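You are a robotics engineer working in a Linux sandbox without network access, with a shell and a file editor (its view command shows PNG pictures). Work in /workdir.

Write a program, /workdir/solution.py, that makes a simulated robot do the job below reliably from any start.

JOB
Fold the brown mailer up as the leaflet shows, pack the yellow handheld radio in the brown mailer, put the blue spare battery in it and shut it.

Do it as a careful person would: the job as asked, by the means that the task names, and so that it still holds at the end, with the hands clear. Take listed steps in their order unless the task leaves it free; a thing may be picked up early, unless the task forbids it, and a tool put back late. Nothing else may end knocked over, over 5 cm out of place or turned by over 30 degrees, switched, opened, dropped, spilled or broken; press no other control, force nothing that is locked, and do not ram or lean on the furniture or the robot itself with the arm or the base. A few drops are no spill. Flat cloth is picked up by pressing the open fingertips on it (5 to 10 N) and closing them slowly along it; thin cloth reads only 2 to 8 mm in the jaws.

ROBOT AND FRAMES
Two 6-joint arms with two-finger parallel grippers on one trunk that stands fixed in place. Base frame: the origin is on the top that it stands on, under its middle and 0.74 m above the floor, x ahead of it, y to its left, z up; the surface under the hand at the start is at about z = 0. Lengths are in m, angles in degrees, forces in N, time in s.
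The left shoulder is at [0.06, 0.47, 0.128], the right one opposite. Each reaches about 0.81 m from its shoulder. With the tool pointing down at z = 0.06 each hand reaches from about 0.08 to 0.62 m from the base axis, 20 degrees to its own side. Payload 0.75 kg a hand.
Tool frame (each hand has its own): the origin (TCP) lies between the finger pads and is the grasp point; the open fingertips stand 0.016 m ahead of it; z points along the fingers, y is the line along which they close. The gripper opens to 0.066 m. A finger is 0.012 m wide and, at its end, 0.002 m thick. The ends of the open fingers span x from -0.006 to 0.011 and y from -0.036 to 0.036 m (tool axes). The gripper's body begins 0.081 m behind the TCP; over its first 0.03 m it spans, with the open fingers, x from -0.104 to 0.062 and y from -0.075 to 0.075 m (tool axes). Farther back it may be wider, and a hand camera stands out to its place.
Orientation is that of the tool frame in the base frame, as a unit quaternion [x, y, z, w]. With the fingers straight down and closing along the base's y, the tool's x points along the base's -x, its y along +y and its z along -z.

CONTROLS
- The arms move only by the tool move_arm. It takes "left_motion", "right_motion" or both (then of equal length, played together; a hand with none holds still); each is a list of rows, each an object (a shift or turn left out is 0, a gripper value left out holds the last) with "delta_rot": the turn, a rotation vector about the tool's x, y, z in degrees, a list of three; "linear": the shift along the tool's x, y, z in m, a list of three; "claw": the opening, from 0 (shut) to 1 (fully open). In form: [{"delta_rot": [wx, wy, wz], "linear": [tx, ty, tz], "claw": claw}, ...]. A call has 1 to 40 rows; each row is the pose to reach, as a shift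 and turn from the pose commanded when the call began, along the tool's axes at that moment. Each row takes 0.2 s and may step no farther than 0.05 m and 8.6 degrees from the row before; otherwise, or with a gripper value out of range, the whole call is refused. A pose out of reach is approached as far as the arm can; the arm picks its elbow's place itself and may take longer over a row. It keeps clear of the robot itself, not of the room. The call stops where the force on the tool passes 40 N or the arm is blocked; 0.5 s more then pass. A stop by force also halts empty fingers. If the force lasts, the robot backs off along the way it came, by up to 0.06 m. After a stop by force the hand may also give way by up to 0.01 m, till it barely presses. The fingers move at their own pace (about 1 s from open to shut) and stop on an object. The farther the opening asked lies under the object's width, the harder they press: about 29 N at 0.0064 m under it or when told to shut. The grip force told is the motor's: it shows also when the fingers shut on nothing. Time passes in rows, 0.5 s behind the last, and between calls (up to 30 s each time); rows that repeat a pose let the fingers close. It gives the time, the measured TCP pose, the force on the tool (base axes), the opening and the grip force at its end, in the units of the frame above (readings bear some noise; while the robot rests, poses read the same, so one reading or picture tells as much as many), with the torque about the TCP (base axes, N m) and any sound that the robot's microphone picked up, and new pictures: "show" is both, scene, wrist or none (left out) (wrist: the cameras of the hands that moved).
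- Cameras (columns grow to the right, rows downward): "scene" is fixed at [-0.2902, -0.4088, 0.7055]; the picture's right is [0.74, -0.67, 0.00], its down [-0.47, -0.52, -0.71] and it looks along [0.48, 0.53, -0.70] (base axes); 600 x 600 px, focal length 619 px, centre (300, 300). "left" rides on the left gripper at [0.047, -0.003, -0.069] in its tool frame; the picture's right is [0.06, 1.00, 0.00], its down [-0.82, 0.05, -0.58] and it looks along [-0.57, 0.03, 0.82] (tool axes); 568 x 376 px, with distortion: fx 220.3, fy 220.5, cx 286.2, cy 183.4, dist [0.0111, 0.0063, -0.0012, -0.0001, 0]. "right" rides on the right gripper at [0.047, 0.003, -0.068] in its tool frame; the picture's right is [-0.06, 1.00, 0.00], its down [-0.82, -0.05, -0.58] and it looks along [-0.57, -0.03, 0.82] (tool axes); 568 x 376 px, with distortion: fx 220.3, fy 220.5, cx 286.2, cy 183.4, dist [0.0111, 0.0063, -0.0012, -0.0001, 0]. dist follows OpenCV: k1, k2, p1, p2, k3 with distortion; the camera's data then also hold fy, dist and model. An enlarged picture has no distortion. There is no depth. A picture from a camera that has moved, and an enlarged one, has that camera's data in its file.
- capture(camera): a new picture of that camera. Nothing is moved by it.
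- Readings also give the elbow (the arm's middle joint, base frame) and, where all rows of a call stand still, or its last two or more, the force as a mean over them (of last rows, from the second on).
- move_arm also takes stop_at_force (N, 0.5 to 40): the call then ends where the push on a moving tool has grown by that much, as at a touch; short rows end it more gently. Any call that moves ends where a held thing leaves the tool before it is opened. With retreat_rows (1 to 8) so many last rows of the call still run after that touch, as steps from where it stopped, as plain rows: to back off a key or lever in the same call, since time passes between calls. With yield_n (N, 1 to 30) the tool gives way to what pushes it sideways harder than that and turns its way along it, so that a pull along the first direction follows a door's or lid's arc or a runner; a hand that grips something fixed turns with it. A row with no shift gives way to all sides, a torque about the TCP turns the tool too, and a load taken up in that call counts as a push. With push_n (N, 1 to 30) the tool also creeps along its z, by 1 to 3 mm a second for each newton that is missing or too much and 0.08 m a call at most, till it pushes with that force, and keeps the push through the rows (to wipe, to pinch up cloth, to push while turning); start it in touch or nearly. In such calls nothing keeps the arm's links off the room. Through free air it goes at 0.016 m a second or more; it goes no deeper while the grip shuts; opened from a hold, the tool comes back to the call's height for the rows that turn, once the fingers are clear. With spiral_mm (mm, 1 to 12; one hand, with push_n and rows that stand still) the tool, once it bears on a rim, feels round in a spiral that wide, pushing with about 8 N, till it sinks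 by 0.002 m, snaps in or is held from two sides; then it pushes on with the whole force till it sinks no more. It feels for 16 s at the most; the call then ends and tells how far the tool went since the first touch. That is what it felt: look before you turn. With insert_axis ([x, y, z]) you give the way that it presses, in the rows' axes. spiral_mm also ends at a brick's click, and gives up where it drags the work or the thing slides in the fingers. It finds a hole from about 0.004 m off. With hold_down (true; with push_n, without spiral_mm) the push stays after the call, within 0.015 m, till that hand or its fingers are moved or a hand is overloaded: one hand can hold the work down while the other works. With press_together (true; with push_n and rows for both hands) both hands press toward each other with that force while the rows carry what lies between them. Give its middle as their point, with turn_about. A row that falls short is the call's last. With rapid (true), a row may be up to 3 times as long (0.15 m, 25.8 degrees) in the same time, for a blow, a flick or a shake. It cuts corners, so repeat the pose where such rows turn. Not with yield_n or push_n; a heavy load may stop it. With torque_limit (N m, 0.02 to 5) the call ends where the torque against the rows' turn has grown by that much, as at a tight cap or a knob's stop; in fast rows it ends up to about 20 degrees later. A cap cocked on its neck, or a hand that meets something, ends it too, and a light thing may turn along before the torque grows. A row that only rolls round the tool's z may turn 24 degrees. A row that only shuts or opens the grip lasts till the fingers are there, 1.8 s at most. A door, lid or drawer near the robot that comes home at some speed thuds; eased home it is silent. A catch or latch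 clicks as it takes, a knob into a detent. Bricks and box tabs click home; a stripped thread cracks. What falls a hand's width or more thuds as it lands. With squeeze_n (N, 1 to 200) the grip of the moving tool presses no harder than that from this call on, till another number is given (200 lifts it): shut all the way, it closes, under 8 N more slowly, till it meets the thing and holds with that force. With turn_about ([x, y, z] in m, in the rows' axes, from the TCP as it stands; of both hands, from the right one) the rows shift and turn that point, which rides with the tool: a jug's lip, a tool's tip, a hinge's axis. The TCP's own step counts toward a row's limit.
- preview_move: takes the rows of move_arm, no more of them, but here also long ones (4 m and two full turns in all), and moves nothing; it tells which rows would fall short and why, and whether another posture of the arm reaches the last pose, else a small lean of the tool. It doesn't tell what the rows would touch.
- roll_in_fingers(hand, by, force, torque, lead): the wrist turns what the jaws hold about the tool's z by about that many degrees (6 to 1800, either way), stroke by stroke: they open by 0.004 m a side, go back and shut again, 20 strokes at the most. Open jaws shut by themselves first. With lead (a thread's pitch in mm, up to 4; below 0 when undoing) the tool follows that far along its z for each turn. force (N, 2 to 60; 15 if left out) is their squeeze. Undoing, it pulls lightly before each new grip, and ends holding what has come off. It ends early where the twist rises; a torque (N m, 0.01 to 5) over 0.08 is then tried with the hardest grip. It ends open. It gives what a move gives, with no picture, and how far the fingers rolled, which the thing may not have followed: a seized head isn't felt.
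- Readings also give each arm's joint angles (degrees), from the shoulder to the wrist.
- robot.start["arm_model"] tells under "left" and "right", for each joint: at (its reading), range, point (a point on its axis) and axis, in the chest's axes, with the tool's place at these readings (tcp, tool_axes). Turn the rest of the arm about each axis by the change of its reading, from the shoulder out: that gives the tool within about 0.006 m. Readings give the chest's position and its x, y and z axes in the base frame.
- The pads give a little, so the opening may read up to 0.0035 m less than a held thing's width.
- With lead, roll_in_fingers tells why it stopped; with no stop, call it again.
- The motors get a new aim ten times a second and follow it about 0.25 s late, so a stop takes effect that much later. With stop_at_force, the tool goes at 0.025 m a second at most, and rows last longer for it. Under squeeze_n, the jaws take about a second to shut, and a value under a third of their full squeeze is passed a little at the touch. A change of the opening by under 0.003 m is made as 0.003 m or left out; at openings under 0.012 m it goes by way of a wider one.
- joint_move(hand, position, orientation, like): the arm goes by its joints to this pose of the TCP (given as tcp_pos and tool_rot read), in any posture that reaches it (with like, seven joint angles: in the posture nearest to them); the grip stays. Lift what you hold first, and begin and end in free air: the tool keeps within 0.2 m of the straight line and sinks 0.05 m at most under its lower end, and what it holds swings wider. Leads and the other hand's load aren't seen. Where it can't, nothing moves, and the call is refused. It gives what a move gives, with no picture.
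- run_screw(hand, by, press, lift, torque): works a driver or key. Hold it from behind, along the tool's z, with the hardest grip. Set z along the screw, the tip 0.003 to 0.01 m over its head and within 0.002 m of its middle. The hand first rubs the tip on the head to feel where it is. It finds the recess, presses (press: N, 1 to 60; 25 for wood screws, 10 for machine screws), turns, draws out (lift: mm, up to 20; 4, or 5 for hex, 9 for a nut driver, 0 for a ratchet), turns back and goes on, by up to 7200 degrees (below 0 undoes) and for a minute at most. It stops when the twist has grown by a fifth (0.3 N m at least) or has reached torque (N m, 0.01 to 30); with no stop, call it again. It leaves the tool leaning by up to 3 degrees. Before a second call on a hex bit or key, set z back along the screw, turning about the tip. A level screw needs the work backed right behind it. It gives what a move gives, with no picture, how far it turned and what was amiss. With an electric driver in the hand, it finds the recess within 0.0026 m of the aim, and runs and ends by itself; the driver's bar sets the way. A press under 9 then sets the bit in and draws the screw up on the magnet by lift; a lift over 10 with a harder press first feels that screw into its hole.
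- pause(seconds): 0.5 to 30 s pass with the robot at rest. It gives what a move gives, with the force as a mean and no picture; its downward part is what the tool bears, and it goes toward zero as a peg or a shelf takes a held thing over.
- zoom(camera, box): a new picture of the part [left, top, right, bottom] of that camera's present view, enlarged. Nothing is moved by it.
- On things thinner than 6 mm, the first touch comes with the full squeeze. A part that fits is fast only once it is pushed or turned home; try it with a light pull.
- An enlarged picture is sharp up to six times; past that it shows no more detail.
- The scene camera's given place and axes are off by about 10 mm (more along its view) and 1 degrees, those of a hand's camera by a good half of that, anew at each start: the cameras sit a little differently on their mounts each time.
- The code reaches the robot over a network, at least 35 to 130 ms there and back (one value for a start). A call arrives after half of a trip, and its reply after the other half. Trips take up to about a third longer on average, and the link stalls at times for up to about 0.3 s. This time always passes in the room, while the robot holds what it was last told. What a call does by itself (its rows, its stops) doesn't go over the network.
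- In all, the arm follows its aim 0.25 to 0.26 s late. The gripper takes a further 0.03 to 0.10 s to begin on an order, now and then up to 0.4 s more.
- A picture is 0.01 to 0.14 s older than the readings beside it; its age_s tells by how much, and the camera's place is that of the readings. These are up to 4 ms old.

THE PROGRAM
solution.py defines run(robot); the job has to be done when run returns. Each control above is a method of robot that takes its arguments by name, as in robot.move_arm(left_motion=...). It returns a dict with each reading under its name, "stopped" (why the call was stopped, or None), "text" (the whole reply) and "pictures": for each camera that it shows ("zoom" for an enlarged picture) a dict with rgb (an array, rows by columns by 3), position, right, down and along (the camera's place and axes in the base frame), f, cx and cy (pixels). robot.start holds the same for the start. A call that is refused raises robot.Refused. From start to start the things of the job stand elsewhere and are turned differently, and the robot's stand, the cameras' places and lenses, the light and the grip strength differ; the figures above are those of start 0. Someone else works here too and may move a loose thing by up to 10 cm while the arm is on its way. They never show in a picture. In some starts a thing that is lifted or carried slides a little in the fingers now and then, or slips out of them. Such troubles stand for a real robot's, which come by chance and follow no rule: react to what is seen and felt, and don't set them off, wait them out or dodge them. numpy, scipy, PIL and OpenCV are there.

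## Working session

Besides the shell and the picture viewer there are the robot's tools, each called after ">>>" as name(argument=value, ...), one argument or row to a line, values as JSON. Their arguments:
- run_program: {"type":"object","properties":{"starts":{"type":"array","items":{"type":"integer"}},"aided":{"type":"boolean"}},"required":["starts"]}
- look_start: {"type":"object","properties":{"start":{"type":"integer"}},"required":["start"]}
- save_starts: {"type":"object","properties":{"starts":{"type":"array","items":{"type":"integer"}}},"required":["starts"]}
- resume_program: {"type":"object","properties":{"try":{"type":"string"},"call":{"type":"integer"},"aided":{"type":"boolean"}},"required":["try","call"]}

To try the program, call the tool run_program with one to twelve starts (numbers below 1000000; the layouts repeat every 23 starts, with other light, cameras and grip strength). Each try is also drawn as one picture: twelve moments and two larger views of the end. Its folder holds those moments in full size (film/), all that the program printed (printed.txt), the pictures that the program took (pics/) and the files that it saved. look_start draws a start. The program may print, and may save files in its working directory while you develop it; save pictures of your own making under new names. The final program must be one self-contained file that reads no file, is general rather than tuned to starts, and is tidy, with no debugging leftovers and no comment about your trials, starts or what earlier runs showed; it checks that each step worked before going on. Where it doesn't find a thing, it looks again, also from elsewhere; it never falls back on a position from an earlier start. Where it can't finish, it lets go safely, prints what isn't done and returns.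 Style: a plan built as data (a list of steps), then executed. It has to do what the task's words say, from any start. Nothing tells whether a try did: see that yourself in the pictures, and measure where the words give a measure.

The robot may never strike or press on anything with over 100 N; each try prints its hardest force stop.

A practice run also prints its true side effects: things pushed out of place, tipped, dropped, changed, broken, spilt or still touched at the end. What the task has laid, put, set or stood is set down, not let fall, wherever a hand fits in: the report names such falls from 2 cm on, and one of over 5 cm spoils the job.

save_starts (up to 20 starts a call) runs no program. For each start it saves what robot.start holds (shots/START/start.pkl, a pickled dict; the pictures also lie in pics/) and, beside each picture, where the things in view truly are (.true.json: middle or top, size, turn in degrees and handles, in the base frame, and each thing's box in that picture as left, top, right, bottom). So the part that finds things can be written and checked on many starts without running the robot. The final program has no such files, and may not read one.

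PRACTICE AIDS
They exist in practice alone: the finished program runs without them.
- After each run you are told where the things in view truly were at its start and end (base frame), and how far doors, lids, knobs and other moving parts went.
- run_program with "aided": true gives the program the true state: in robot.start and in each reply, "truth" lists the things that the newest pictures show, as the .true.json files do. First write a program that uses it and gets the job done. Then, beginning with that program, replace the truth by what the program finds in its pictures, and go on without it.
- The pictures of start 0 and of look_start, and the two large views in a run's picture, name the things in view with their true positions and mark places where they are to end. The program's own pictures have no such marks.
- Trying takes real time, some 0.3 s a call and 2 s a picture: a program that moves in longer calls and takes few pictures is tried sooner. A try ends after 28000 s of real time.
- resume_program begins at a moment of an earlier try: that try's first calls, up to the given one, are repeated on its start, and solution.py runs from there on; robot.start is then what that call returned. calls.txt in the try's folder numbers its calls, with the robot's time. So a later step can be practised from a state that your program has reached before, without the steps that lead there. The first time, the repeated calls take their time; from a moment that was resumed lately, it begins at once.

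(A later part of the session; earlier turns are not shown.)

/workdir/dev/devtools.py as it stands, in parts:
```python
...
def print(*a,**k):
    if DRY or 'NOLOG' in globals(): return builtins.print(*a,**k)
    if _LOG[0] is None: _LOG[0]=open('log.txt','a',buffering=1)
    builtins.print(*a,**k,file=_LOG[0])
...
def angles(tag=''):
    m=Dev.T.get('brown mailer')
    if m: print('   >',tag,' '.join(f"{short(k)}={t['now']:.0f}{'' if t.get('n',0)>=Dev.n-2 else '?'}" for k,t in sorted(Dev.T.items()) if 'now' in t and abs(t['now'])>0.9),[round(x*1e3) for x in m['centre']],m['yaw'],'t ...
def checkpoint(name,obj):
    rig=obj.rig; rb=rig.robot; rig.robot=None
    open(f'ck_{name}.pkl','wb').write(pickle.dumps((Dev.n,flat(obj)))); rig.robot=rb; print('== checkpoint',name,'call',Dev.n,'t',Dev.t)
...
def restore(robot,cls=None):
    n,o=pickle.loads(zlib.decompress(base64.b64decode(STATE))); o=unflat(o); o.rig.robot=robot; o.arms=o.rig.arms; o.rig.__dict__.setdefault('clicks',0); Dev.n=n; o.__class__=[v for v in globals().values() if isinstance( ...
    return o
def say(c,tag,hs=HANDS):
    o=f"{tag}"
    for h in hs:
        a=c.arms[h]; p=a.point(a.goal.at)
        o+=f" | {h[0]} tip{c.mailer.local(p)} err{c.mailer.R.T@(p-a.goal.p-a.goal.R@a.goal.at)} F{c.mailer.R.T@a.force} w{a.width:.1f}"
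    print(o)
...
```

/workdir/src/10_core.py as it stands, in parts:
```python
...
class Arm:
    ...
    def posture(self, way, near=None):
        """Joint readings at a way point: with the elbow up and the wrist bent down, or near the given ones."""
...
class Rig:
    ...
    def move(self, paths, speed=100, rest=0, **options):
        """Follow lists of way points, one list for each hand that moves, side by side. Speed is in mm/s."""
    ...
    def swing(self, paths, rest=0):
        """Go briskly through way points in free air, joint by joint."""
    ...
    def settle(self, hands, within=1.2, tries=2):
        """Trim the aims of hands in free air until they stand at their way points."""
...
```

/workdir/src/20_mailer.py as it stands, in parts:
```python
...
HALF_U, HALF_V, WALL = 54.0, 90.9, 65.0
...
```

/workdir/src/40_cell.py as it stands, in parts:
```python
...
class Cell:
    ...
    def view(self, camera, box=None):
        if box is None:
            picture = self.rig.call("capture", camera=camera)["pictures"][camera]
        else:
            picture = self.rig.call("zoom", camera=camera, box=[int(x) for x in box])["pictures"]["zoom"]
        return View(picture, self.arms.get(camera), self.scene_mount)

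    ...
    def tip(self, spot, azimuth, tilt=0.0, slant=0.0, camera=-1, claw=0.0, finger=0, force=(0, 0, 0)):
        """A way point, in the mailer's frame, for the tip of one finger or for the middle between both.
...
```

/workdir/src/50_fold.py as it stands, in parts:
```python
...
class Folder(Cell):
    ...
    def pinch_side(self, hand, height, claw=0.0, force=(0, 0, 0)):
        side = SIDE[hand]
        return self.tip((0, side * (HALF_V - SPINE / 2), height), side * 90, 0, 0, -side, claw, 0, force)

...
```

```bash
cd /workdir && cat src/30_vision.py dev/devtools.py dev/build.py dev/e20.py dev/e21.py dev/e22.py dev/dry.py dev/probe.py
```

```text
# ---------------------------------------------------------------- pictures

class View:
    """A picture, the calibrated place of its camera, and its colours relative to the green table top."""

    def __init__(self, picture, arm=None, mount=None):
        self.rgb = np.asarray(picture["rgb"])
        self.lens = {key: picture[key] for key in ("f", "fy", "cx", "cy", "dist") if key in picture}
        self.arm, self.mount = arm, arm.mount if arm else mount
        self.p = 1e3 * np.array(picture["position"], float)
        self.R = Rotation.from_matrix(np.c_[picture["right"], picture["down"], picture["along"]]).as_matrix()
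        if arm:
            self.q = arm.q.copy()
            p, R = arm.chain(self.q)[:2]
            self.p, self.R = R.T @ (self.p - p), R.T @ self.R
        smooth = cv2.GaussianBlur(self.rgb.astype(np.float32), (0, 0), 0.7) + 3
        self.light = smooth.mean(2)
        red, green = np.log(smooth[..., 0] / smooth[..., 1]), np.log(smooth[..., 1] / smooth[..., 2])
        top = (red < -0.06) & (green > 0) & (green - red > 0.2) & (self.light > 35)
        cast = (np.median(red[top]), np.median(green[top])) if top.sum() > 1000 else (-0.18, 0.15)
        self.red, self.green = red - cast[0], green - cast[1]
        self.table = (self.red < 0.1) & (np.abs(self.green) < 0.13) & (self.light > 22)
        self.card = (self.red > 0.25) & (self.red < 0.6) & (self.green > 0.04) & (self.green < 0.42) & (self.light > 25)
        self.brown = smooth[..., 0] * np.exp(-cast[0] - 0.18) - 0.5 * (smooth[..., 1] + smooth[..., 2])

    def camera(self):
        p, R = self.p + self.R @ self.mount[:3], self.R @ spin(self.mount[3:])
        if self.arm:
            tcp, tool = self.arm.chain(self.q + self.arm.zero)[:2]
            p, R = tcp + tool @ p, tool @ R
        return p, R

    def project(self, points, camera=None):
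        """Pixel positions of base-frame points; those behind the camera come far outside the picture."""
        p, R = camera or self.camera()
        local = (points - p) @ R
        depth = np.maximum(local[..., 2], 1.0)
        x, y = local[..., 0] / depth, local[..., 1] / depth
        k1, k2, p1, p2, k3 = self.lens.get("dist", np.zeros(5))
        r2 = np.minimum(x * x + y * y, 4)
        gain = 1 + r2 * (k1 + r2 * (k2 + r2 * k3))
        x, y = x * gain + 2 * p1 * x * y + p2 * (r2 + 2 * x * x), y * gain + p1 * (r2 + 2 * y * y) + 2 * p2 * x * y
        pixels = np.stack([self.lens["cx"] + self.lens["f"] * x,
                           self.lens["cy"] + self.lens.get("fy", self.lens["f"]) * y], -1)
        return np.where(local[..., 2:] > 20, pixels, -1e4)

    def holds(self, pixels, margin=0):
        height, width = self.light.shape
        return (pixels > margin).all(-1) & (pixels[..., 0] < width - margin) & (pixels[..., 1] < height - margin)

    @staticmethod
    def sample(image, pixels):
        return map_coordinates(image.astype(np.float32), [pixels[..., 1] - 0.5, pixels[..., 0] - 0.5], order=1)


class Edges:
    """The mailer's edges that a view should show against the table, and where it does show them."""

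    def __init__(self, view, mailer, reach):
        self.view, self.mailer = view, mailer
        camera = view.camera()
        turns, shifts = (part[EDGE_OWNERS] for part in mailer.frames())
        placed = lambda flat: np.einsum("nij,nj->ni", turns, flat) + shifts
        rays = camera[0] - placed(EDGE_POINTS)
        facing = np.einsum("ni,ni->n", turns[:, :, 2], rays) / np.linalg.norm(rays, axis=1)
        flat = EDGE_POINTS + np.sign(facing)[:, None] * EZ * CARD / 2
        pixels = view.project(placed(flat), camera)
        outward = view.project(placed(flat + EDGE_NORMALS), camera) - pixels
        normals = view.project(placed(flat + np.cross(EDGE_NORMALS, EZ)), camera) - pixels
        normals = normals[:, ::-1] * (1, -1) / (np.linalg.norm(normals, axis=1, keepdims=True) + 1e-9)
        scale = (normals * outward).sum(1)
        normals *= np.sign(scale)[:, None]
        keep = np.flatnonzero(view.holds(pixels, 5) & (np.abs(facing) > 0.15))
        meets = lambda mm: mailer.range_along(camera[0], placed(flat + mm * EDGE_NORMALS)[keep] - camera[0])
        keep = keep[(meets(-0.5) > 0.99) & np.isinf(meets(3.5))]
        narrow = np.isfinite(meets(9))
        if reach > 8:
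            keep, narrow = keep[~narrow], narrow[~narrow]
        self.expected = len(keep)
        shift, found = self.search(pixels[keep], normals[keep], reach, narrow)
        keep = keep[found]
        self.flat, self.owners, self.normals = flat[keep], EDGE_OWNERS[keep], normals[keep]
        self.seen = pixels[keep] + shift[found, None] * self.normals

    def search(self, pixels, normals, reach, narrow):
        """Along each normal, the nearest good step from card to something else."""
        steps = np.arange(-reach - 10, reach + 10.01, 0.5)
        lines = pixels[:, None] + steps[None, :, None] * normals[:, None]
        total = lambda image: np.pad(np.cumsum(self.view.sample(image, lines), 1), ((0, 0), (1, 0)))
        card, table, brown = total(self.view.card), total(self.view.table), self.view.sample(self.view.brown, lines)
        k = np.arange(20, len(steps) - 20)
        drop = (brown[:, k - 1] - brown[:, k + 1]) * self.view.holds(lines[:, k], 3)
        on_card = (card[:, k - 2] - card[:, k - 10]) / 8 > 0.7
        on_table = ((table[:, k + 20] - table[:, k + 3]) / 17 > 0.35) | (narrow[:, None] & (drop > 3))
        score = drop * on_card * on_table * (1 - 0.5 * np.abs(steps[k]) / reach)
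        rows, best = np.arange(len(pixels)), score.argmax(1)
        found = (score[rows, best] > 1) & (best > 0) & (best < len(k) - 1)
        best = np.clip(best, 1, len(k) - 2)
        a, b, c = drop[rows, best - 1], drop[rows, best], drop[rows, best + 1]
        return steps[k][best] + 0.5 * np.clip(0.5 * (a - c) / (a - 2 * b + c - 1e-6), -1, 1), found

    def misfit(self, frames=None):
        turns, shifts = frames or self.mailer.frames()
        points = np.einsum("nij,nj->ni", turns[self.owners], self.flat) + shifts[self.owners]
        return ((self.view.project(points) - self.seen) * self.normals).sum(1)

    def agreeing(self):
        return np.abs(self.misfit()) < 1.5


def fit(views, mailer, unknowns, reaches, centres=None):
    """Adjust the unknowns, given as (array, index, spread), till the mailer's edges lie where the views show them."""
    get = lambda: np.array([array[index] for array, index, _ in unknowns])
    spread = np.array([s for _, _, s in unknowns], float)
    centres = get() if centres is None else centres

    def misfit(values):
        for (array, index, _), value in zip(unknowns, values):
            array[index] = value
        frames = mailer.frames()
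        return np.concatenate([e.misfit(frames) for e in edges])

    for reach in reaches:
        edges = [Edges(view, mailer, reach) for view in views]
        values = get()
        base = misfit(values)
        J = np.array([(misfit(values + 0.01 * e) - base) / 0.01 for e in np.eye(len(values))]).T
        step = np.zeros(len(values))
        for _ in range(5):
            weight = 1 / (1 + ((base + J @ step) / (0.15 * reach)) ** 2) / (0.4 * reach) ** 2
            information = J.T @ (J * weight[:, None]) + np.diag(spread ** -2)
            step = -np.linalg.solve(information, J.T @ (weight * base) + (values - centres) / spread ** 2)
        misfit(values + step)
    return edges, np.sqrt(np.diag(np.linalg.inv(information)))


def loose(array, spreads):
    return [(array, index, spread) for index, spread in enumerate(spreads)]


def search_blank(views, turns):
    """The place at which the flat blank best covers the card that the views show."""
    cell, half = 4.0, 85
    grid = np.stack([*np.meshgrid(np.arange(-400, 800, cell), np.arange(-500, 700, cell)), np.full((300, 300), CARD)], -1)
    evidence = np.zeros(grid.shape[:2], np.float32)
    for view in views:
        evidence += view.sample(1.0 * view.card - view.table, view.project(grid))
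    best = (-np.inf, None)
    for turn in turns:
        shape = np.zeros((2 * half + 1, 2 * half + 1), np.uint8)
        for panel in PANELS.values():
            corners = np.array(panel[3]) @ spin(turn * EZ)[:2, :2].T / cell + half
            cv2.fillPoly(shape, [np.round(16 * corners).astype(np.int32)], 1, shift=4)
        pattern = 2 * shape.astype(np.float32) - cv2.dilate(shape, np.ones((11, 11), np.uint8))
        _, score, _, (column, row) = cv2.minMaxLoc(cv2.matchTemplate(evidence, pattern, cv2.TM_CCORR))
        if score > best[0]:
            best = score, vec(*grid[row + half, column + half, :2], turn)
    return best[1]

# ---- development only
import pickle, base64, zlib, time
np.set_printoptions(precision=1,suppress=True,linewidth=200)
import builtins
_LOG=[None]
def print(*a,**k):
    if DRY or 'NOLOG' in globals(): return builtins.print(*a,**k)
    if _LOG[0] is None: _LOG[0]=open('log.txt','a',buffering=1)
    builtins.print(*a,**k,file=_LOG[0])
class Dev:
    n=0; T={}; scene=None; saved=[]
_call=Rig.call
def _devcall(self,control,**a):
    r=_call(self,control,**a); Dev.n+=1; Dev.t=r.get('time_s',getattr(Dev,'t',0))
    for t in r.get('truth',[]) or []:
        if t['name'].startswith('brown mailer'): t['n']=Dev.n
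        Dev.T[t['name'].replace('brown mailer ','')]=t
    extra=[l for l in r['text'].split('\n') if not l.startswith(('time_s','left_','right_','chest','left joints','right joints','stops so far'))]
    if extra and control in('move_arm','joint_move'): print('   !!',Dev.n,extra)
    return r
Rig.call=_devcall
def short(k): return k.replace('left ','L').replace('right ','R').replace(' wall','').replace(' flap','').replace('lid wing','wing').replace('back ear','be').replace('front ear','fe').replace('wall ','')
def angles(tag=''):
    m=Dev.T.get('brown mailer')
    if m: print('   >',tag,' '.join(f"{short(k)}={t['now']:.0f}{'' if t.get('n',0)>=Dev.n-2 else '?'}" for k,t in sorted(Dev.T.items()) if 'now' in t and abs(t['now'])>0.9),[round(x*1e3) for x in m['centre']],m['yaw'],'tilt',m['tilt'])
def checkpoint(name,obj):
    rig=obj.rig; rb=rig.robot; rig.robot=None
    open(f'ck_{name}.pkl','wb').write(pickle.dumps((Dev.n,flat(obj)))); rig.robot=rb; print('== checkpoint',name,'call',Dev.n,'t',Dev.t)
def flat(o):
    if type(o).__module__==Rig.__module__: return ('@obj',type(o).__name__,flat(o.__dict__))
    if isinstance(o,dict): return {k:flat(v) for k,v in o.items()}
    if isinstance(o,list): return [flat(v) for v in o]
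    return o
def unflat(o):
    if isinstance(o,tuple) and len(o)==3 and isinstance(o[0],str) and o[0]=='@obj':
        x=object.__new__(globals()[o[1]]); x.__dict__.update(unflat(o[2])); return x
    if isinstance(o,dict): return {k:unflat(v) for k,v in o.items()}
    if isinstance(o,list): return [unflat(v) for v in o]
    return o
def restore(robot,cls=None):
    n,o=pickle.loads(zlib.decompress(base64.b64decode(STATE))); o=unflat(o); o.rig.robot=robot; o.arms=o.rig.arms; o.rig.__dict__.setdefault('clicks',0); Dev.n=n; o.__class__=[v for v in globals().values() if isinstance(v,type) and issubclass(v,Cell)][-1]
    return o
def say(c,tag,hs=HANDS):
    o=f"{tag}"
    for h in hs:
        a=c.arms[h]; p=a.point(a.goal.at)
        o+=f" | {h[0]} tip{c.mailer.local(p)} err{c.mailer.R.T@(p-a.goal.p-a.goal.R@a.goal.at)} F{c.mailer.R.T@a.force} w{a.width:.1f}"
    print(o)
def zoom(c,X,half):
    v=Dev.scene=Dev.scene or c.view('scene'); px=v.project(X); p,R=v.camera(); h=min(299,half*v.lens['f']/((X-p)@R[:,2]))
    px=np.clip(px,h,600-h); return c.view('scene',[px[0]-h,px[1]-h,px[0]+h,px[1]+h])
def truth_place(c):
    loc={'lid':(171.3,0),'tuck flap':(252.5,0),'back wall':(86.5,0)}
    m=Dev.T['brown mailer']; return vec(m['centre'][0]*1e3,m['centre'][1]*1e3,m['yaw']+90)
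DRY=False
def look(c,tag,panels=(),cams=('left','right','scene'),slack=5,keep=True):
    was=c.mailer.place.copy(); wf=c.mailer.folds.copy(); e,s=c.locate(cams,panels,slack); m=c.mailer
    print('  look',tag,was,'->',m.place,' '.join(f"{short(n)}={m[n]:.0f}±{s[2+NAMES.index(n)]:.0f}" for n in panels),[(int(x.agreeing().sum()),x.expected) for x in e]); angles()
    if not keep: m.place[:]=was; m.folds[:]=wf
#!/usr/bin/env python3
"""build.py exp.py [checkpoint.pkl] : development solution"""
import sys,glob,base64,zlib,pickle
src=''.join(open(f).read() for f in sorted(glob.glob('/workdir/src/[0-8]*.py')))
src+=open('/workdir/dev/devtools.py').read()
if len(sys.argv)>2:
    raw=open(sys.argv[2],'rb').read(); print('resume: try',sys.argv[2].split('/')[-2],'call',pickle.loads(raw)[0])
    src+='\nSTATE=%r\n'%base64.b64encode(zlib.compress(raw)).decode()
else: src+='\nSTATE=None\n'
src+=open(sys.argv[1]).read()
compile(src,'solution.py','exec')
open('/workdir/solution.py','w').write(src)
def run(robot):
    t0=time.time()
    c=Folder(robot); c.calibrate(); print('wall',time.time()-t0); checkpoint('calib',c)
    c.drag(vec(155,145,-42),85,100); c.retire(); look(c,'dragged',slack=10); checkpoint('drag',c)
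    c.crack_front(); look(c,'cracked',['front'],('left',))
    c.raise_front(); c.mailer['front']=118; c.rig.move({'left':[c.pinch_front('left',118)]}); c.slide(['left'],vec(155,145,-42)); checkpoint('front',c)
    c.lift_lid(); c.slide(['left'],vec(165,180,-15)); c.mailer['front']=84; c.rig.move({'left':[c.pinch_front('left',84)]}); c.let_go('left')
    c.press_floor(); c.take_lid('right'); checkpoint('lid',c)
    c.break_back(); c.take_front('left'); c.raise_back(); c.rig.swing({'right':[c.tip((130,-220,170),0,10,-25)]})
    c.slide(['left'],vec(215,138,0)); look(c,'back',['front','back','lid','tuck'],('right','scene'),3); checkpoint('back',c)
    print('wall',time.time()-t0,time.strftime('%X',time.localtime(t0)),time.strftime('%X'))
def run(robot):
    c=restore(robot)
    c.fold_front_ear('right'); c.slide(['left'],vec(220,128,-15)); c.fold_back_ear('right'); c.let_go('right',.3)
    c.let_go('left'); c.retire(); look(c,'ears',['front','back','lid']); c.take_front('right'); checkpoint('ear2',c)
    c.fold_front_ear('left'); c.fold_back_ear('left'); c.let_go('left',.3); c.slide(['right'],vec(220,138,-10)); c.let_go('right'); c.retire(); look(c,'free',['front','back','lid']); checkpoint('free',c)
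    c.lift_side('right',c.on_floor('left')); look(c,'lift',['back','lid','right outer','right spine','right inner']); c.hold_ear('left'); c.steady('left',80); checkpoint('lift',c)
    c.roll_up('right'); c.steady('left',91); c.roll_over('right'); checkpoint('roll',c); c.lock_side('right'); checkpoint('lock',c)
    c.let_go('left',.3); c.retire(['left']); c.rig.move({'right':[c.pinch_side('right',30,0,(0,0,-8))]},rest=2)
    c.slide(['right'],vec(225,15,12)); c.retire(['left']); look(c,'slid',['front','back','lid'],('left','scene')); checkpoint('slid',c)
    c.lift_side('left'); look(c,'lift',['back','lid','left outer','left spine','left inner'],('left','scene')); checkpoint('lift2',c)
    c.roll_up('left'); c.roll_over('left'); checkpoint('roll2',c); c.lock_side('left'); checkpoint('lock2',c)
def run(robot):
    c=restore(robot); h='right'; side=-1; rig=c.rig
    c.roll_over(h); checkpoint('roll',c)
    rig.move({h:[c.pinch_side(h,17,0,(0,0,-2))]},rest=5); say(c,'shut'); c.view(h); angles(); checkpoint('shut',c)
    if not rig.clicks:
        rig.move({h:[c.pinch_side(h,17,0,(0,0,-15))]},rest=3); say(c,'down'); c.view(h); angles()
    if not rig.clicks:
        rig.move({h:[c.pinch_side(h,12,0.11,(0,side*3,-15))]},speed=30,rest=4); say(c,'stroked'); c.view(h); angles()
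    checkpoint('lock',c)
"""dry.py [-v]: run solution.py kinematically from its STATE; prints joint ranges and clearances per move"""
import sys,pickle
from scipy.spatial import cKDTree
exec(open('/workdir/solution.py').read())
def box(lo,hi,s=8):
    g=np.stack(np.meshgrid(*[np.linspace(a,b,max(2,int((b-a)/s)+1)) for a,b in zip(lo,hi)]),-1).reshape(-1,3)
    return g[((g==np.array(lo))|(g==np.array(hi))).any(1)]
PARTS={'rail':box((-22,-75,-111),(22,75,-81)),'mount':box((-104,-25,-125),(0,25,-81)),'cam':box((25,-25,-111),(65,25,-62)),'wrist':box((-35,-35,-225),(35,35,-111),12)}
def cloud(arm,q,claw):
    p,R,pts,_=arm.chain(q+arm.zero); F=[]
    for d in range(18,98,6):
        w=min(28,6+d*.34); t=min(27,2+d*.36)
        for s in(1,-1): F+=[(x,s*(33*claw+y),16-d) for x in np.linspace(-w,w,7) for y in(0,t)]
    C={k:v@R.T+p for k,v in {**PARTS,'finger':np.array(F)}.items()}
    C['arm']=np.array([pts[2]+(pts[4]-pts[2])*k+o for k in np.linspace(0,1,12) for o in np.vstack([np.eye(3),-np.eye(3)])*30])
    return C
G=np.stack(np.meshgrid(np.arange(-120,283,4.),np.arange(-228,229,4.)),-1).reshape(-1,2)
PP=[(lambda g:np.c_[g,np.full(len(g),1.5)])(G[inside(G,p[3])]) for p in PANELS.values()]
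OWN=np.concatenate([[i]*len(p) for i,p in enumerate(PP)])
class Mock:
    def __getattr__(s,k):
        def f(**a):
            if k=='pause': Dev.t+=a['seconds']
            return {'text':'','stopped':None}
        return f
VERB='-v' in sys.argv; last={}
def play(self,aims,**o):
    import inspect
    who=[f.function for f in inspect.stack()[1:5] if f.function not in('move','swing','<module>','<lambda>','w','_t','_f','_l')][:2]
    m=CELL[0].mailer; n=len(next(iter(aims.values()))); best={}; now=np.r_[m.place,m.folds]; was=last.get('m',now); last['m']=now
    Q={h:np.array(LOG[h][-n:] if len(LOG[h])>=n else LOG[h]+LOG[h][-1:]*(n-len(LOG[h]))) if LOG[h] else None for h in aims}
    for i in range(n):
        t=Mailer(); x=was+(now-was)*(i+1)/n if not o.get('rapid') else now; t.place,t.folds=x[:3],x[3:]
        tree=cKDTree(np.vstack([p@R.T+s for p,R,s in zip(PP,*t.frames())]))
        C={h:cloud(a,Q[h][i] if Q.get(h) is not None else a.goal_q,aims[h][i][1] if h in aims else a.goal.claw) for h,a in self.arms.items()}
        A={h:np.vstack(list(c.values())) for h,c in C.items()}
        d={'hands':cKDTree(A['left']).query(A['right'],distance_upper_bound=99)[0].min()}
        for h,c in C.items():
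            d[h[0]+'.post']=np.hypot(A[h][:,0]+.08*A[h][:,2],A[h][:,1]).min()-25; d[h[0]+'.table']=min(v[:,2].min() for k,v in c.items() if k!='finger'); d[h[0]+'.leaflet']=np.where(A[h][:,1]>-190,.85*(np.interp(A[h][:,1],(-135,0,100,300),(392,433,434,402))-A[h][:,0]+.66*A[h][:,2]),99).min()
            d[h[0]+'.base']=np.where(A[h][:,2]<150,np.hypot(A[h][:,0]-60,np.abs(A[h][:,1])-470)-60,99).min()
            for k,v in c.items():
                dd,ii=tree.query(v,distance_upper_bound=12)
                for j in np.flatnonzero(dd<(4 if k=='finger' else 9)):
                    if k=='finger' and NAMES[OWN[ii[j]]]=='front' and (aims[h][i][1] if h in aims else self.arms[h].goal.claw)<.05: continue
                    if h in HELD and NAMES[OWN[ii[j]]] in HELD[h]: continue
                    key=f"{h[0]}.{k}/{short(NAMES[OWN[ii[j]]])}"; d[key]=min(d.get(key,99),dd[j]-1.5)
        for k,v in d.items(): best[k]=min(best.get(k,99),v)
    bad={k:round(v) for k,v in best.items() if v<15}
    for h in aims:
        a=self.arms[h]; R=np.array([a.aim]+[r[0] for r in aims[h]]); P=[a.chain(q)[:2] for q in R]; k=3 if o.get('rapid') else 1
        if max(np.linalg.norm(b[0]-c[0]) for b,c in zip(P,P[1:]))>48*k or max(np.linalg.norm(turn_of(b[1].T@c[1])) for b,c in zip(P,P[1:]))>8.4*k: pass
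        if R[:,4].min()<20: bad[h[0]+'.wristangle']=round(R[:,4].min())
        if R[:,2].min()<25 or R[:,2].max()>160: bad[h[0]+'.elbow']=(round(R[:,2].min()),round(R[:,2].max()))
        if np.abs(R[:,5]).max()>165: bad[h[0]+'.rotate']=round(np.abs(R[:,5]).max())
        if np.abs(np.diff(R,axis=0)).max()>16: bad[h[0]+'.jstep']=round(np.abs(np.diff(R,axis=0)).max())
        a.aim=R[-1]; a.q=a.goal_q.copy(); a.width=66*a.goal.claw
    for h in LOG: LOG[h].clear()
    Dev.t+=.2*n+.6
    if VERB or bad: print(f'  {Dev.t:.0f}s',*who,n,str(bad).replace("'",""),*([f"{h[0]}{self.arms[h].q.round().astype(int)}" for h in aims] if VERB else []))
LOG={h:[] for h in HANDS}; _af=Arm.aim_for
def af(self,way,q): LOG[self.name].append(q); return _af(self,way,q)
Arm.aim_for=af; CELL=[]; _res=restore
def restore(r): CELL.append(_res(r)); return CELL[0]
Dev.t=0; HELD={}
def wrap(name,f):
    g=getattr(Folder,name)
    def w(self,*a,**k): return f(lambda:g(self,*a,**k),*a)
    w.__name__=name; setattr(Folder,name,w)
def _t(go,h,*a): HELD[h]=('lid','tuck',h+' wing'); go()
def _f(go,h,*a): HELD[h]=('front',); go()
def _l(go,h,*a): go(); HELD.pop(h,None)
def _e(go,h,*a): HELD[h]=(h+' back ear',); go()
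wrap('fold_back_ear',_e); wrap('take_lid',_t); wrap('take_front',_f); wrap('let_go',_l)
Rig.play=play; Cell.view=lambda *a,**k:None; Cell.locate=lambda *a,**k:None; say=lambda c,t,h=0:None; checkpoint=lambda *a:None; zoom=lambda *a:None; look=lambda *a,**k:None; angles=lambda *a:None; DRY=True
run(Mock()); print('time',round(Dev.t))
NOLOG=1
exec(open('/workdir/solution.py').read())
class Mock:
    pass
c=restore(Mock())
def q(h,w):
    try: return c.arms[h].posture(w).round().astype(int)
    except Failed as e: return 'X'
```

```bash
cd /workdir && ls runs | tail -20 && ls runs/043_start14 runs/043_start14/pics | head -60 && cut -c1-220 runs/043_start14/log.txt && cut -c1-220 runs/037_start14/log.txt 2>/dev/null | tail -30
```

```text
027_start14
028_start14
029_start14
030_start14
031_start14
032_start14
033_start14
034_start14
035_start14
036_start14
037_start14
038_start1
038_start14
038_start21
038_start7
039_start14
040_start14
041_start14
042_start14
043_start14
runs/043_start14:
calls.txt
ck_lock.pkl
ck_roll.pkl
ck_shut.pkl
film
film.png
log.txt
pics
printed.txt
solution.py

runs/043_start14/pics:
194_left.json
194_left.png
196_right.json
196_right.png
198_right.json
198_right.png
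200_right.json
200_right.png
202_right.json
202_right.png
205_right.json
205_right.png
207_right.json
207_right.png
209_right.json
209_right.png
211_right.json
211_right.png
roll (91, 25, 34) | r tip[ -1.9 -73.2  82. ] err[-1.9  3.6  0.9] F[1.2 3.6 6.1] w28.5
   >  back=92 front=81 Lbe=93 Lfe=87 Rbe=90 Rfe=98 Rinner=35 Router=90 Rtop=18 [223, 146, 2] -103.0 tilt 0
roll (91, 45, 36) | r tip[ -1.8 -69.9  69.1] err[-1.8  0.7 -6.6] F[-0.8 -3.9  7.7] w32.4
   >  back=92 front=81 Lbe=93 Lfe=87 Rbe=90? Rfe=98? Rinner=34 Router=87 Rtop=70 [223, 146, 2] -103.0 tilt 0
roll (91, 62, 37) | r tip[ -1.  -64.   65.3] err[-1.   0.8 -3.3] F[-1.  -3.8  8.7] w35.9
   >  back=91 front=82 Lbe=93 Lfe=87 Rbe=90? Rfe=98? Rinner=38 Router=88 Rtop=73 [223, 146, 2] -103.0 tilt 0
roll (91, 80, 54) | r tip[  0.6 -60.2  40.8] err[ 0.6 -2.  -5.2] F[-0.7 -5.6  1.8] w39.4
   >  back=91 front=82 Lbe=93 Lfe=87 Rbe=90? Rfe=98? Rinner=68 Router=88 Rtop=81 [223, 146, 2] -103.0 tilt 0
roll (90, 82, 87) | r tip[  2.7 -70.8  24.8] err[2.7 2.1 3.1] F[-0.9 -4.3  2. ] w20.7
   >  back=91 front=82 Lbe=91 Lfe=87 Rbe=90? Rfe=98? Rinner=87 Router=89 Rtop=81 [222, 142, 2] -102.0 tilt 0
== checkpoint roll call 169 t 288.3
shut | l tip[21.8 87.8 25.1] err[-1.8  0.4  0.1] F[ 1.6 -1.   2.4] w2.0 | r tip[  2.5 -85.   23.6] err[2.5 2.6 6.6] F[-0.6 -8.   6.8] w8.2
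   >  back=91 front=82 Lbe=91 Lfe=87 Rbe=90? Rfe=98? Rinner=111 Router=90 Rtop=70 [222, 143, 2] -102.0 tilt 0
== checkpoint shut call 171 t 290.5
down | l tip[21.6 87.9 25.1] err[-1.9  0.5  0.1] F[ 1.4 -1.   1.8] w2.0 | r tip[  2.5 -84.8  23.3] err[2.5 2.8 6.3] F[-0.4 -6.3 20.6] w8.2
   >  back=91 front=82 Lbe=91 Lfe=87 Rbe=90? Rfe=98? Rinner=110 Router=90 Rtop=70 [222, 143, 2] -102.0 tilt 0
stroked | l tip[20.4 86.2 25.1] err[-3.2 -1.2  0.2] F[ 1.  -2.3  0.8] w2.0 | r tip[  2.3 -87.5   3.3] err[ 2.3  0.1 -8.7] F[ 0.9  7.3 15.4] w9.0
   >  back=91 front=82 Lbe=90 Lfe=87 Rbe=90 Rfe=90 Rinner=104 Router=90 Rtop=76 [221, 140, 2] -101.0 tilt 0
== checkpoint lock call 175 t 294.0
```

```bash
cd /workdir && cat > dev/e23.py <<'EOF'
def run(robot):
    c=restore(robot); h='right'; side=-1; rig=c.rig
    rig.move({h:[c.pinch_side(h,22,0,(0,0,0))]},rest=2,squeeze_n=10); say(c,'eased'); c.view(h); angles()
    for z,f in ((20,-10),(18,-16),(15,-20),(10,-22)):
        if rig.clicks: break
        rig.move({h:[c.pinch_side(h,z,0,(0,0,f))]},speed=30,rest=1); say(c,'stroke'); c.view(h); angles()
    checkpoint('lock',c)
    rig.move({h:[c.pinch_side(h,15,0,(0,0,0)),c.pinch_side(h,15,0.4,(0,0,0))]},rest=3,squeeze_n=200); say(c,'open'); c.view(h); angles()
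    checkpoint('open',c)
EOF
python3 dev/build.py dev/e23.py runs/043_start14/ck_shut.pkl
```

```text
resume: try 043_start14 call 171
```

>>> resume_program(
  try="043_start14",
  call=171,
  aided=true,
)

```text
start 14: the program ran to its end; ended at 301 s after 12 calls; force stops 0; side effects: parcel left back ear is still touched; picture: runs/044_start14/film.png
truly, at the start (base frame, m): brown mailer middle [0.156, 0.147, 0.002], turned -92.0 degrees; yellow handheld radio middle [0.136, -0.223, 0.021], turned -86.0 degrees; brown mailer inside top [0.16, 0.147, 0.003], turned -92.0 degrees; blue spare battery middle [0.035, -0.221, 0.019], turned -93.0 degrees; brown mailer lid middle [0.327, 0.141, 0.002], turned to -0.0 degrees (shut 90.0, open 0.0); brown mailer back wall middle [0.242, 0.144, 0.002], turned to -0.0 degrees (shut 90.0, open 0.0); brown mailer left lid wing middle [0.331, 0.244, 0.002], turned to 0.0 degrees (shut 90.0, open 0.0); brown mailer left back ear middle [0.245, 0.255, 0.002], turned to 0.0 degrees (shut 90.0, open 0.0); brown mailer tuck flap middle [0.408, 0.138, 0.002], turned to -0.0 degrees (shut 90.0, open 0.0); brown mailer right lid wing middle [0.323, 0.037, 0.002], turned to 0.0 degrees (shut 90.0, open 0.0); brown mailer right back ear middle [0.237, 0.033, 0.002], turned to 0.0 degrees (shut 90.0, open 0.0); brown mailer left outer wall middle [0.161, 0.271, 0.002], turned to -0.0 degrees (shut 90.0, open 0.0); brown mailer left wall top middle [0.162, 0.307, 0.002], turned to 0.0 degrees (shut 90.0, open 0.0); brown mailer right inner wall middle [0.148, -0.047, 0.002], turned to 0.0 degrees (shut 90.0, open 0.0); mailer leaflet middle [0.565, -0.026, 0.133], turned -82.0 degrees; brown mailer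 right outer wall middle [0.151, 0.024, 0.002], turned to -0.0 degrees (shut 90.0, open 0.0)
truly, at the end (base frame, m): brown mailer middle [0.221, 0.14, 0.002], turned -101.0 degrees; yellow handheld radio middle [0.136, -0.223, 0.021], turned -86.0 degrees; brown mailer inside top [0.225, 0.139, 0.003], turned -101.0 degrees; blue spare battery middle [0.035, -0.221, 0.019], turned -93.0 degrees; brown mailer right outer wall middle [0.204, 0.051, 0.034], turned to 89.8 degrees (shut 90.0, open 0.0); brown mailer right inner wall middle [0.205, 0.058, 0.036], turned to 104.4 degrees (shut 90.0, open 0.0); brown mailer left back ear middle [0.267, 0.22, 0.032], turned to 89.6 degrees (shut 90.0, open 0.0); brown mailer right back ear middle [0.233, 0.048, 0.032], turned to 89.5 degrees (shut 90.0, open 0.0); brown mailer right wall top middle [0.205, 0.054, 0.067], turned to 74.7 degrees (shut 90.0, open 0.0); brown mailer right front ear middle [0.171, 0.06, 0.036], turned to 89.5 degrees (shut 90.0, open 0.0); brown mailer left front ear middle [0.204, 0.234, 0.036], turned to 86.8 degrees (shut 90.0, open 0.0); brown mailer left outer wall middle [0.245, 0.261, 0.002], turned to 0.5 degrees (shut 90.0, open 0.0); brown mailer left wall top middle [0.252, 0.296, 0.002], turned to -0.0 degrees (shut 90.0, open 0.0); brown mailer back wall middle [0.274, 0.13, 0.034], turned to 91.1 degrees (shut 90.0, open 0.0); brown mailer left lid wing middle [0.332, 0.224, 0.101], turned to 0.1 degrees (shut 90.0, open 0.0); brown mailer front wall middle [0.164, 0.151, 0.033], turned to 82.4 degrees (shut 90.0, open 0.0)
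truly, parts that move: brown mailer lid turns from 90 (shut) to 0 (open) degrees: -0 at the start, -0 to -0 on the way, -0 at the end; brown mailer back wall turns from 90 (shut) to 0 (open) degrees: -0 at the start, -0 to 91.8 on the way, 91.1 at the end; brown mailer left lid wing turns from 90 (shut) to 0 (open) degrees: 0 at the start, 0 to 0.1 on the way, 0.1 at the end; brown mailer left back ear turns from 90 (shut) to 0 (open) degrees: 0 at the start, 0 to 93.2 on the way, 89.6 at the end; brown mailer tuck flap turns from 90 (shut) to 0 (open) degrees: -0 at the start, -0 to -0 on the way, -0 at the end; brown mailer right lid wing turns from 90 (shut) to 0 (open) degrees: 0 at the start, 0 to 0.1 on the way, 0.1 at the end; brown mailer right back ear turns from 90 (shut) to 0 (open) degrees: 0 at the start, 0 to 89.5 on the way, 89.5 at the end; brown mailer left outer wall turns from 90 (shut) to 0 (open) degrees: -0 at the start, -0 to 0.8 on the way, 0.5 at the end
```

```bash
cd /workdir && cut -c1-220 runs/044_start14/log.txt
```

```text
eased | l tip[21.7 87.5 25.3] err[-1.9  0.1  0.4] F[ 0.8 -1.2  2.8] w2.0 | r tip[  2.3 -85.1  26. ] err[2.3 2.5 4. ] F[ 0.1 -4.3 -2.3] w8.6
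   >  back=91 front=82 Lbe=91 Lfe=87 Rfe=90 Rinner=111 Router=90 Rtop=69 [222, 142, 3] -102.0 tilt 1
stroke | l tip[21.6 87.6 25.2] err[-2.   0.2  0.3] F[ 2.  -2.1  1.8] w2.0 | r tip[  2.4 -84.9  23.3] err[2.4 2.7 3.3] F[ 0.1  0.5 12.1] w8.6
   >  back=91 front=82 Lbe=91 Lfe=87 Rfe=90 Rinner=109 Router=90 Rtop=71 [222, 143, 2] -102.0 tilt 0
stroke | l tip[20.9 86.3 25.3] err[-2.7 -1.1  0.4] F[ 0.1 -2.8  1.4] w2.0 | r tip[  2.3 -87.2   8.4] err[ 2.3  0.4 -9.6] F[ 0.6  5.5 12.6] w9.0
   >  back=91 front=82 Lbe=90 Lfe=87 Rbe=90 Rfe=90 Rinner=105 Router=90 Rtop=75 [221, 141, 2] -101.0 tilt 0
stroke | l tip[20.6 85.8 25.3] err[-3.  -1.6  0.4] F[ 0.4 -3.2  0.3] w2.0 | r tip[  2.2 -87.8   3.5] err[  2.2  -0.2 -11.5] F[ 0.7  8.5 16.1] w9.0
   >  back=91 front=82 Lbe=90 Lfe=87 Rbe=90 Rfe=90 Rinner=104 Router=90 Rtop=76 [221, 140, 2] -101.0 tilt 0
stroke | l tip[20.6 85.8 25.3] err[-3.  -1.6  0.4] F[ 1.6 -2.5  0.2] w2.0 | r tip[  2.1 -87.8   3.3] err[ 2.1 -0.2 -6.7] F[-0.1  1.5 23.2] w9.0
   >  back=91 front=82 Lbe=90 Lfe=87 Rbe=90 Rfe=90 Rinner=104 Router=90 Rtop=76 [221, 140, 2] -101.0 tilt 0
== checkpoint lock call 181 t 297.7
open | l tip[20.6 85.9 25.3] err[-3.  -1.5  0.4] F[ 0.5 -1.4  1.3] w2.0 | r tip[  1.  -87.9  12.2] err[ 1.  -0.3 -2.8] F[-0.2 -1.1 -2. ] w26.1
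   >  back=91 front=82 Lbe=90 Lfe=87 Rbe=90 Rfe=90 Rinner=104 Router=90 Rtop=75 [221, 140, 2] -101.0 tilt 0
== checkpoint open call 183 t 300.4
```

```bash
cd /workdir && cat > dev/e24.py <<'EOF'
def run(robot):
    c=restore(robot); h='right'; side=-1; rig=c.rig
    rig.move({h:[c.pinch_side(h,95,0.4)]},speed=100); say(c,'up'); c.view(h); angles()
    def top(z,f=0): return c.tip((0,side*(HALF_V-5),z),180,0,0,1,0.8,0,(0,0,-f))
    print(c.arms[h].posture(top(80)))
    rig.swing({h:[top(95)]}); rig.move({h:[top(76)]},rest=1); rig.settle([h]); say(c,'over'); c.view(h); angles()
    checkpoint('over',c)
    for f in (2,6,10,14,18,22,26,30):
        rig.move({h:[top(69,f)]},speed=30,rest=1); say(c,f'press {f}',[h]); c.view(h); angles()
        if rig.clicks: break
    rig.move({h:[top(69,0),top(85)]},speed=60,rest=1); say(c,'off',[h]); c.view(h); angles()
    checkpoint('lock',c)
EOF
python3 dev/build.py dev/e24.py runs/044_start14/ck_open.pkl; python3 dev/dry.py -v; cut -c1-200 runs/037_start14/printed.txt | tail -32
```

```text
resume: try 044_start14 call 183
  1s run 4 {l.finger/Lbe: -1} r[ 73  40  50   4  89 -90]
[72.9 41.1 51.9  3.8 86.3  0.2]
  3s run 7 {l.finger/Lbe: -1} r[73 41 49  4 89  0]
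  4s run 2 {l.finger/Lbe: -1} r[73 41 53  4 86  0]
  6s run 3 {hands: 13, l.finger/Lbe: -1} r[73 41 54  4 84  0]
  7s run 2 {hands: 13, l.finger/Lbe: -1} r[73 41 54  4 84  0]
  8s run 2 {hands: 13, l.finger/Lbe: -1} r[73 41 54  4 84  0]
  9s run 2 {hands: 13, l.finger/Lbe: -1} r[73 41 54  4 84  0]
  10s run 2 {hands: 13, l.finger/Lbe: -1} r[73 41 54  4 84  0]
  11s run 2 {hands: 13, l.finger/Lbe: -1} r[73 41 54  4 84  0]
  12s run 2 {hands: 13, l.finger/Lbe: -1} r[73 41 54  4 84  0]
  13s run 2 {hands: 13, l.finger/Lbe: -1} r[73 41 54  4 84  0]
  14s run 6 {hands: 13, l.finger/Lbe: -1} r[73 41 51  4 87  0]
time 14
roll 130 | r tip[ -0.6 -76.9  88.7] err[-0.6 -0.5 -2.5] F[-0.3 -8.3  0.8] w0.0
   >  back=80 front=81 Lbe=92 Lfe=87 lid=-50 Rbe=98 Rfe=98 Rinner=16 Router=92 Rtop=12 [223, 146, 2] -102.0 tilt 0
upright | l tip[24.3 90.  24.2] err[ 0.7  2.6 -0.8] F[ 2.9 -1.2  1.5] w2.0
   >  back=91 front=81? Lbe=93 Lfe=87 lid=-50? Rbe=91 Rfe=98 Rinner=16 Router=90 Rtop=13 [224, 148, 2] -102.0 tilt 0
roll 180 | r tip[ -1.6 -69.5  68.5] err[-1.6  0.7 -5.2] F[ 0.1  1.9 11.2] w28.5
   >  back=91 front=81? Lbe=93 Lfe=87 lid=-50? Rbe=89 Rfe=101 Rinner=26 Router=84 Rtop=77 [223, 149, 2] -103.0 tilt 0
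roll 195 | r tip[ -1.3 -67.3  67.5] err[-1.3  2.3 -1.3] F[-0.9 -2.3 16.2] w26.9
   >  back=91 front=81? Lbe=93 Lfe=87 lid=-50? Rbe=89 Rfe=106 Rinner=25 Router=86 Rtop=77 [223, 149, 2] -103.0 tilt 0
roll 210 | r tip[ -1.4 -64.   67.5] err[-1.4  2.6  5.5] F[-2.3 -4.4 18.1] w26.9
   >  back=91 front=81? Lbe=93 Lfe=87 lid=-50? Rbe=89 Rfe=111 Rinner=25 Router=88 Rtop=77 [223, 149, 2] -103.0 tilt 0
roll 225 | r tip[ -1.  -61.1  66.3] err[-1.   2.1 15.4] F[-2.5 -9.2 19.4] w30.4
   >  back=91 front=81? Lbe=93 Lfe=87 lid=-50? Rbe=98 Rfe=119 Rinner=26 Router=91 Rtop=76 [223, 149, 2] -103.0 tilt 0
roll 240 | r tip[ -0.8 -58.   65.7] err[-0.8  6.4 27.4] F[ -1.8 -12.5  23.4] w26.9
   >  back=91 front=81? Lbe=93 Lfe=87 lid=-50? Rbe=112 Rfe=120 Rinner=26 Router=91 Rtop=77 [223, 149, 2] -103.0 tilt 0
roll 255 | r tip[ -0.8 -60.3  64.5] err[-0.8 10.5 38. ] F[ -2.8 -13.7  25.2] w24.6
   >  back=91 front=81? Lbe=93 Lfe=87 lid=-50? Rbe=113 Rfe=119 Rinner=32 Router=91 Rtop=74 [223, 149, 2] -103.0 tilt 0
roll 270 | r tip[ -0.7 -76.3  27.9] err[-0.7  5.5  8.4] F[-1.3 -6.2  5.1] w9.7
   >  back=91 front=81? Lbe=92 Lfe=87 lid=-50? Rbe=90 Rfe=90 Rinner=110 Router=90 Rtop=69 [222, 147, 2] -102.0 tilt 0
shut | l tip[22.7 89.2 24. ] err[-0.9  1.8 -1. ] F[ 1.5 -0.7  1.7] w2.0 | r tip[ -0.6 -76.6  27.8] err[-0.6  5.2  8.3] F[-0.8 -6.2  5.2] w8.6
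   >  back=91 front=81? Lbe=92 Lfe=87 lid=-50? Rbe=90 Rfe=90 Rinner=110 Router=90 Rtop=70 [222, 147, 2] -102.0 tilt 0
== checkpoint lock call 179 t 295.4
down | l tip[22.5 89.3 24. ] err[-1.   1.9 -1. ] F[ 1.3 -0.8  1.3] w2.0 | r tip[ -0.5 -76.6  27.5] err[-0.5  5.2  8. ] F[-0.5 -2.  24.1] w8.6
   >  back=91 front=81? Lbe=92 Lfe=87 lid=-50? Rbe=90 Rfe=90 Rinner=107 Router=90 Rtop=73 [222, 147, 2] -102.0 tilt 0
   !! 182 ['heard: click, click']
loose | l tip[20.6 86.9 24.2] err[-3.  -0.5 -0.8] F[ 0.7 -2.   0.5] w2.0 | r tip[ -0.8 -80.5   6.3] err[ -0.8   1.3 -13.2] F[ 0.9  7.  12.6] w9.0
   >  back=91 front=88 Lbe=90 Lfe=87 lid=-50? Rbe=90 Rfe=90 Rinner=99 Router=90 Rtop=81 [221, 143, 2] -101.0 tilt 0
looser | l tip[20.2 86.5 24.2] err[-3.4 -0.9 -0.8] F[ 0.5 -2.2  0.3] w2.0 | r tip[ -0.7 -81.7   3.2] err[ -0.7   0.1 -16.3] F[ 0.9  6.4 11.8] w9.7
   >  back=91 front=88 Lbe=90 Lfe=87 lid=-50? Rbe=90 Rfe=90 Rinner=100 Router=90 Rtop=81 [221, 142, 2] -101.0 tilt 0
   >  back=91 front=88 Lbe=90 Lfe=87 lid=-50? Rbe=90 Rfe=90 Rinner=100 Router=90 Rtop=80 [221, 142, 2] -100.0 tilt 0
```

>>> resume_program(
  try="044_start14",
  call=183,
  aided=true,
)

```text
start 14: the program ran to its end; ended at 311 s after 13 calls; force stops 0; side effects: parcel left back ear is still touched; picture: runs/045_start14/film.png
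truly, at the start (base frame, m): brown mailer middle [0.156, 0.147, 0.002], turned -92.0 degrees; yellow handheld radio middle [0.136, -0.223, 0.021], turned -86.0 degrees; brown mailer inside top [0.16, 0.147, 0.003], turned -92.0 degrees; blue spare battery middle [0.035, -0.221, 0.019], turned -93.0 degrees; brown mailer lid middle [0.327, 0.141, 0.002], turned to -0.0 degrees (shut 90.0, open 0.0); brown mailer back wall middle [0.242, 0.144, 0.002], turned to -0.0 degrees (shut 90.0, open 0.0); brown mailer left lid wing middle [0.331, 0.244, 0.002], turned to 0.0 degrees (shut 90.0, open 0.0); brown mailer left back ear middle [0.245, 0.255, 0.002], turned to 0.0 degrees (shut 90.0, open 0.0); brown mailer tuck flap middle [0.408, 0.138, 0.002], turned to -0.0 degrees (shut 90.0, open 0.0); brown mailer right lid wing middle [0.323, 0.037, 0.002], turned to 0.0 degrees (shut 90.0, open 0.0); brown mailer right back ear middle [0.237, 0.033, 0.002], turned to 0.0 degrees (shut 90.0, open 0.0); brown mailer left outer wall middle [0.161, 0.271, 0.002], turned to -0.0 degrees (shut 90.0, open 0.0); brown mailer left wall top middle [0.162, 0.307, 0.002], turned to 0.0 degrees (shut 90.0, open 0.0); brown mailer right inner wall middle [0.148, -0.047, 0.002], turned to 0.0 degrees (shut 90.0, open 0.0); mailer leaflet middle [0.565, -0.026, 0.133], turned -82.0 degrees; brown mailer right outer wall middle [0.151, 0.024, 0.002], turned to -0.0 degrees (shut 90.0, open 0.0)
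truly, at the end (base frame, m): brown mailer middle [0.221, 0.14, 0.002], turned -101.0 degrees; yellow handheld radio middle [0.136, -0.223, 0.021], turned -86.0 degrees; brown mailer inside top [0.225, 0.139, 0.003], turned -101.0 degrees; blue spare battery middle [0.035, -0.221, 0.019], turned -93.0 degrees; brown mailer left back ear middle [0.267, 0.221, 0.032], turned to 89.4 degrees (shut 90.0, open 0.0); brown mailer right wall top middle [0.205, 0.054, 0.067], turned to 80.1 degrees (shut 90.0, open 0.0); brown mailer left front ear middle [0.207, 0.233, 0.033], turned to 86.8 degrees (shut 90.0, open 0.0); brown mailer left outer wall middle [0.245, 0.261, 0.002], turned to 0.5 degrees (shut 90.0, open 0.0); brown mailer right inner wall middle [0.206, 0.058, 0.036], turned to 99.2 degrees (shut 90.0, open 0.0); brown mailer right outer wall middle [0.204, 0.051, 0.034], turned to 89.6 degrees (shut 90.0, open 0.0); brown mailer right front ear middle [0.174, 0.06, 0.033], turned to 89.5 degrees (shut 90.0, open 0.0); brown mailer left wall top middle [0.251, 0.297, 0.002], turned to -0.0 degrees (shut 90.0, open 0.0); brown mailer right lid wing middle [0.293, 0.021, 0.101], turned to 0.1 degrees (shut 90.0, open 0.0); brown mailer back wall middle [0.274, 0.13, 0.034], turned to 91.1 degrees (shut 90.0, open 0.0); brown mailer left lid wing middle [0.332, 0.224, 0.101], turned to 0.1 degrees (shut 90.0, open 0.0); brown mailer left inner wall middle [0.258, 0.331, 0.002], turned to -0.0 degrees (shut 90.0, open 0.0)
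truly, parts that move: brown mailer lid turns from 90 (shut) to 0 (open) degrees: -0 at the start, -0 to -0 on the way, -0 at the end; brown mailer back wall turns from 90 (shut) to 0 (open) degrees: -0 at the start, -0 to 91.2 on the way, 91.1 at the end; brown mailer left lid wing turns from 90 (shut) to 0 (open) degrees: 0 at the start, 0 to 0.1 on the way, 0.1 at the end; brown mailer left back ear turns from 90 (shut) to 0 (open) degrees: 0 at the start, 0 to 91.2 on the way, 89.4 at the end; brown mailer tuck flap turns from 90 (shut) to 0 (open) degrees: -0 at the start, -0 to -0 on the way, -0 at the end; brown mailer right lid wing turns from 90 (shut) to 0 (open) degrees: 0 at the start, 0 to 0.1 on the way, 0.1 at the end; brown mailer right back ear turns from 90 (shut) to 0 (open) degrees: 0 at the start, 0 to 89.5 on the way, 89.5 at the end; brown mailer left outer wall turns from 90 (shut) to 0 (open) degrees: -0 at the start, -0 to 0.8 on the way, 0.5 at the end
```

```bash
cd /workdir && cut -c1-220 runs/045_start14/log.txt; ls runs/045_start14/pics/*.png
```

```text
up | l tip[20.2 86.1 25.2] err[-3.3 -1.3  0.3] F[ 1.3 -1.8  1.1] w2.0 | r tip[  1.3 -87.8  88.2] err[ 1.3 -0.2 -6.8] F[ 0.9  0.6 -3. ] w26.1
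   >  back=91 Lbe=90 Lfe=87 Rbe=90 Rfe=90 Rinner=104 Router=90 Rtop=75 [221, 140, 2] -101.0 tilt 0
[72.9 41.1 51.9  3.8 86.3  0.2]
over | l tip[20.2 86.2 25.2] err[-3.4 -1.2  0.3] F[ 1.  -0.9  1.3] w2.0 | r tip[  0.1 -86.3  75.3] err[ 0.1 -0.4 -0.7] F[0.4 3.7 1.1] w52.3
   >  back=91 Lbe=90 Lfe=87 Rbe=90? Rfe=90 Rinner=104 Router=90 Rtop=75 [221, 140, 2] -101.0 tilt 0
== checkpoint over call 188 t 305.3
press 2 | r tip[  0.  -86.2  70.2] err[ 0.  -0.3  1.2] F[0.7 2.3 6. ] w52.3
   >  back=91 Lbe=90 Lfe=87 Rbe=90? Rfe=90 Rinner=104 Router=90 Rtop=75 [221, 140, 2] -101.0 tilt 0
press 6 | r tip[  0.1 -85.9  69.5] err[0.1 0.  0.5] F[ 2.   5.1 12.7] w52.3
   >  back=91 Lbe=89 Lfe=87 Rbe=90? Rfe=90 Rinner=99 Router=90 Rtop=80 [221, 140, 2] -101.0 tilt 0
   !! 193 ['heard: click, click']
press 10 | r tip[  0.  -86.2  69.4] err[ 0.  -0.3  0.4] F[-0.6 -4.6 12.6] w52.3
   >  back=91 Lbe=89 Lfe=87 Rbe=90? Rfe=90 Rinner=99 Router=90 Rtop=80 [221, 140, 2] -101.0 tilt 0
off | r tip[ -0.4 -85.7  85.5] err[-0.4  0.2  0.5] F[-0.3 -4.7 -1.9] w52.3
   >  back=91 Lbe=89 Lfe=87 Rbe=90? Rfe=90 Rinner=99 Router=90 Rtop=80 [221, 140, 2] -101.0 tilt 0
== checkpoint lock call 196 t 310.8
runs/045_start14/pics/222_right.png
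runs/045_start14/pics/224_right.png
runs/045_start14/pics/227_right.png
runs/045_start14/pics/230_right.png
runs/045_start14/pics/232_right.png
runs/045_start14/pics/234_right.png
runs/045_start14/pics/236_right.png
```

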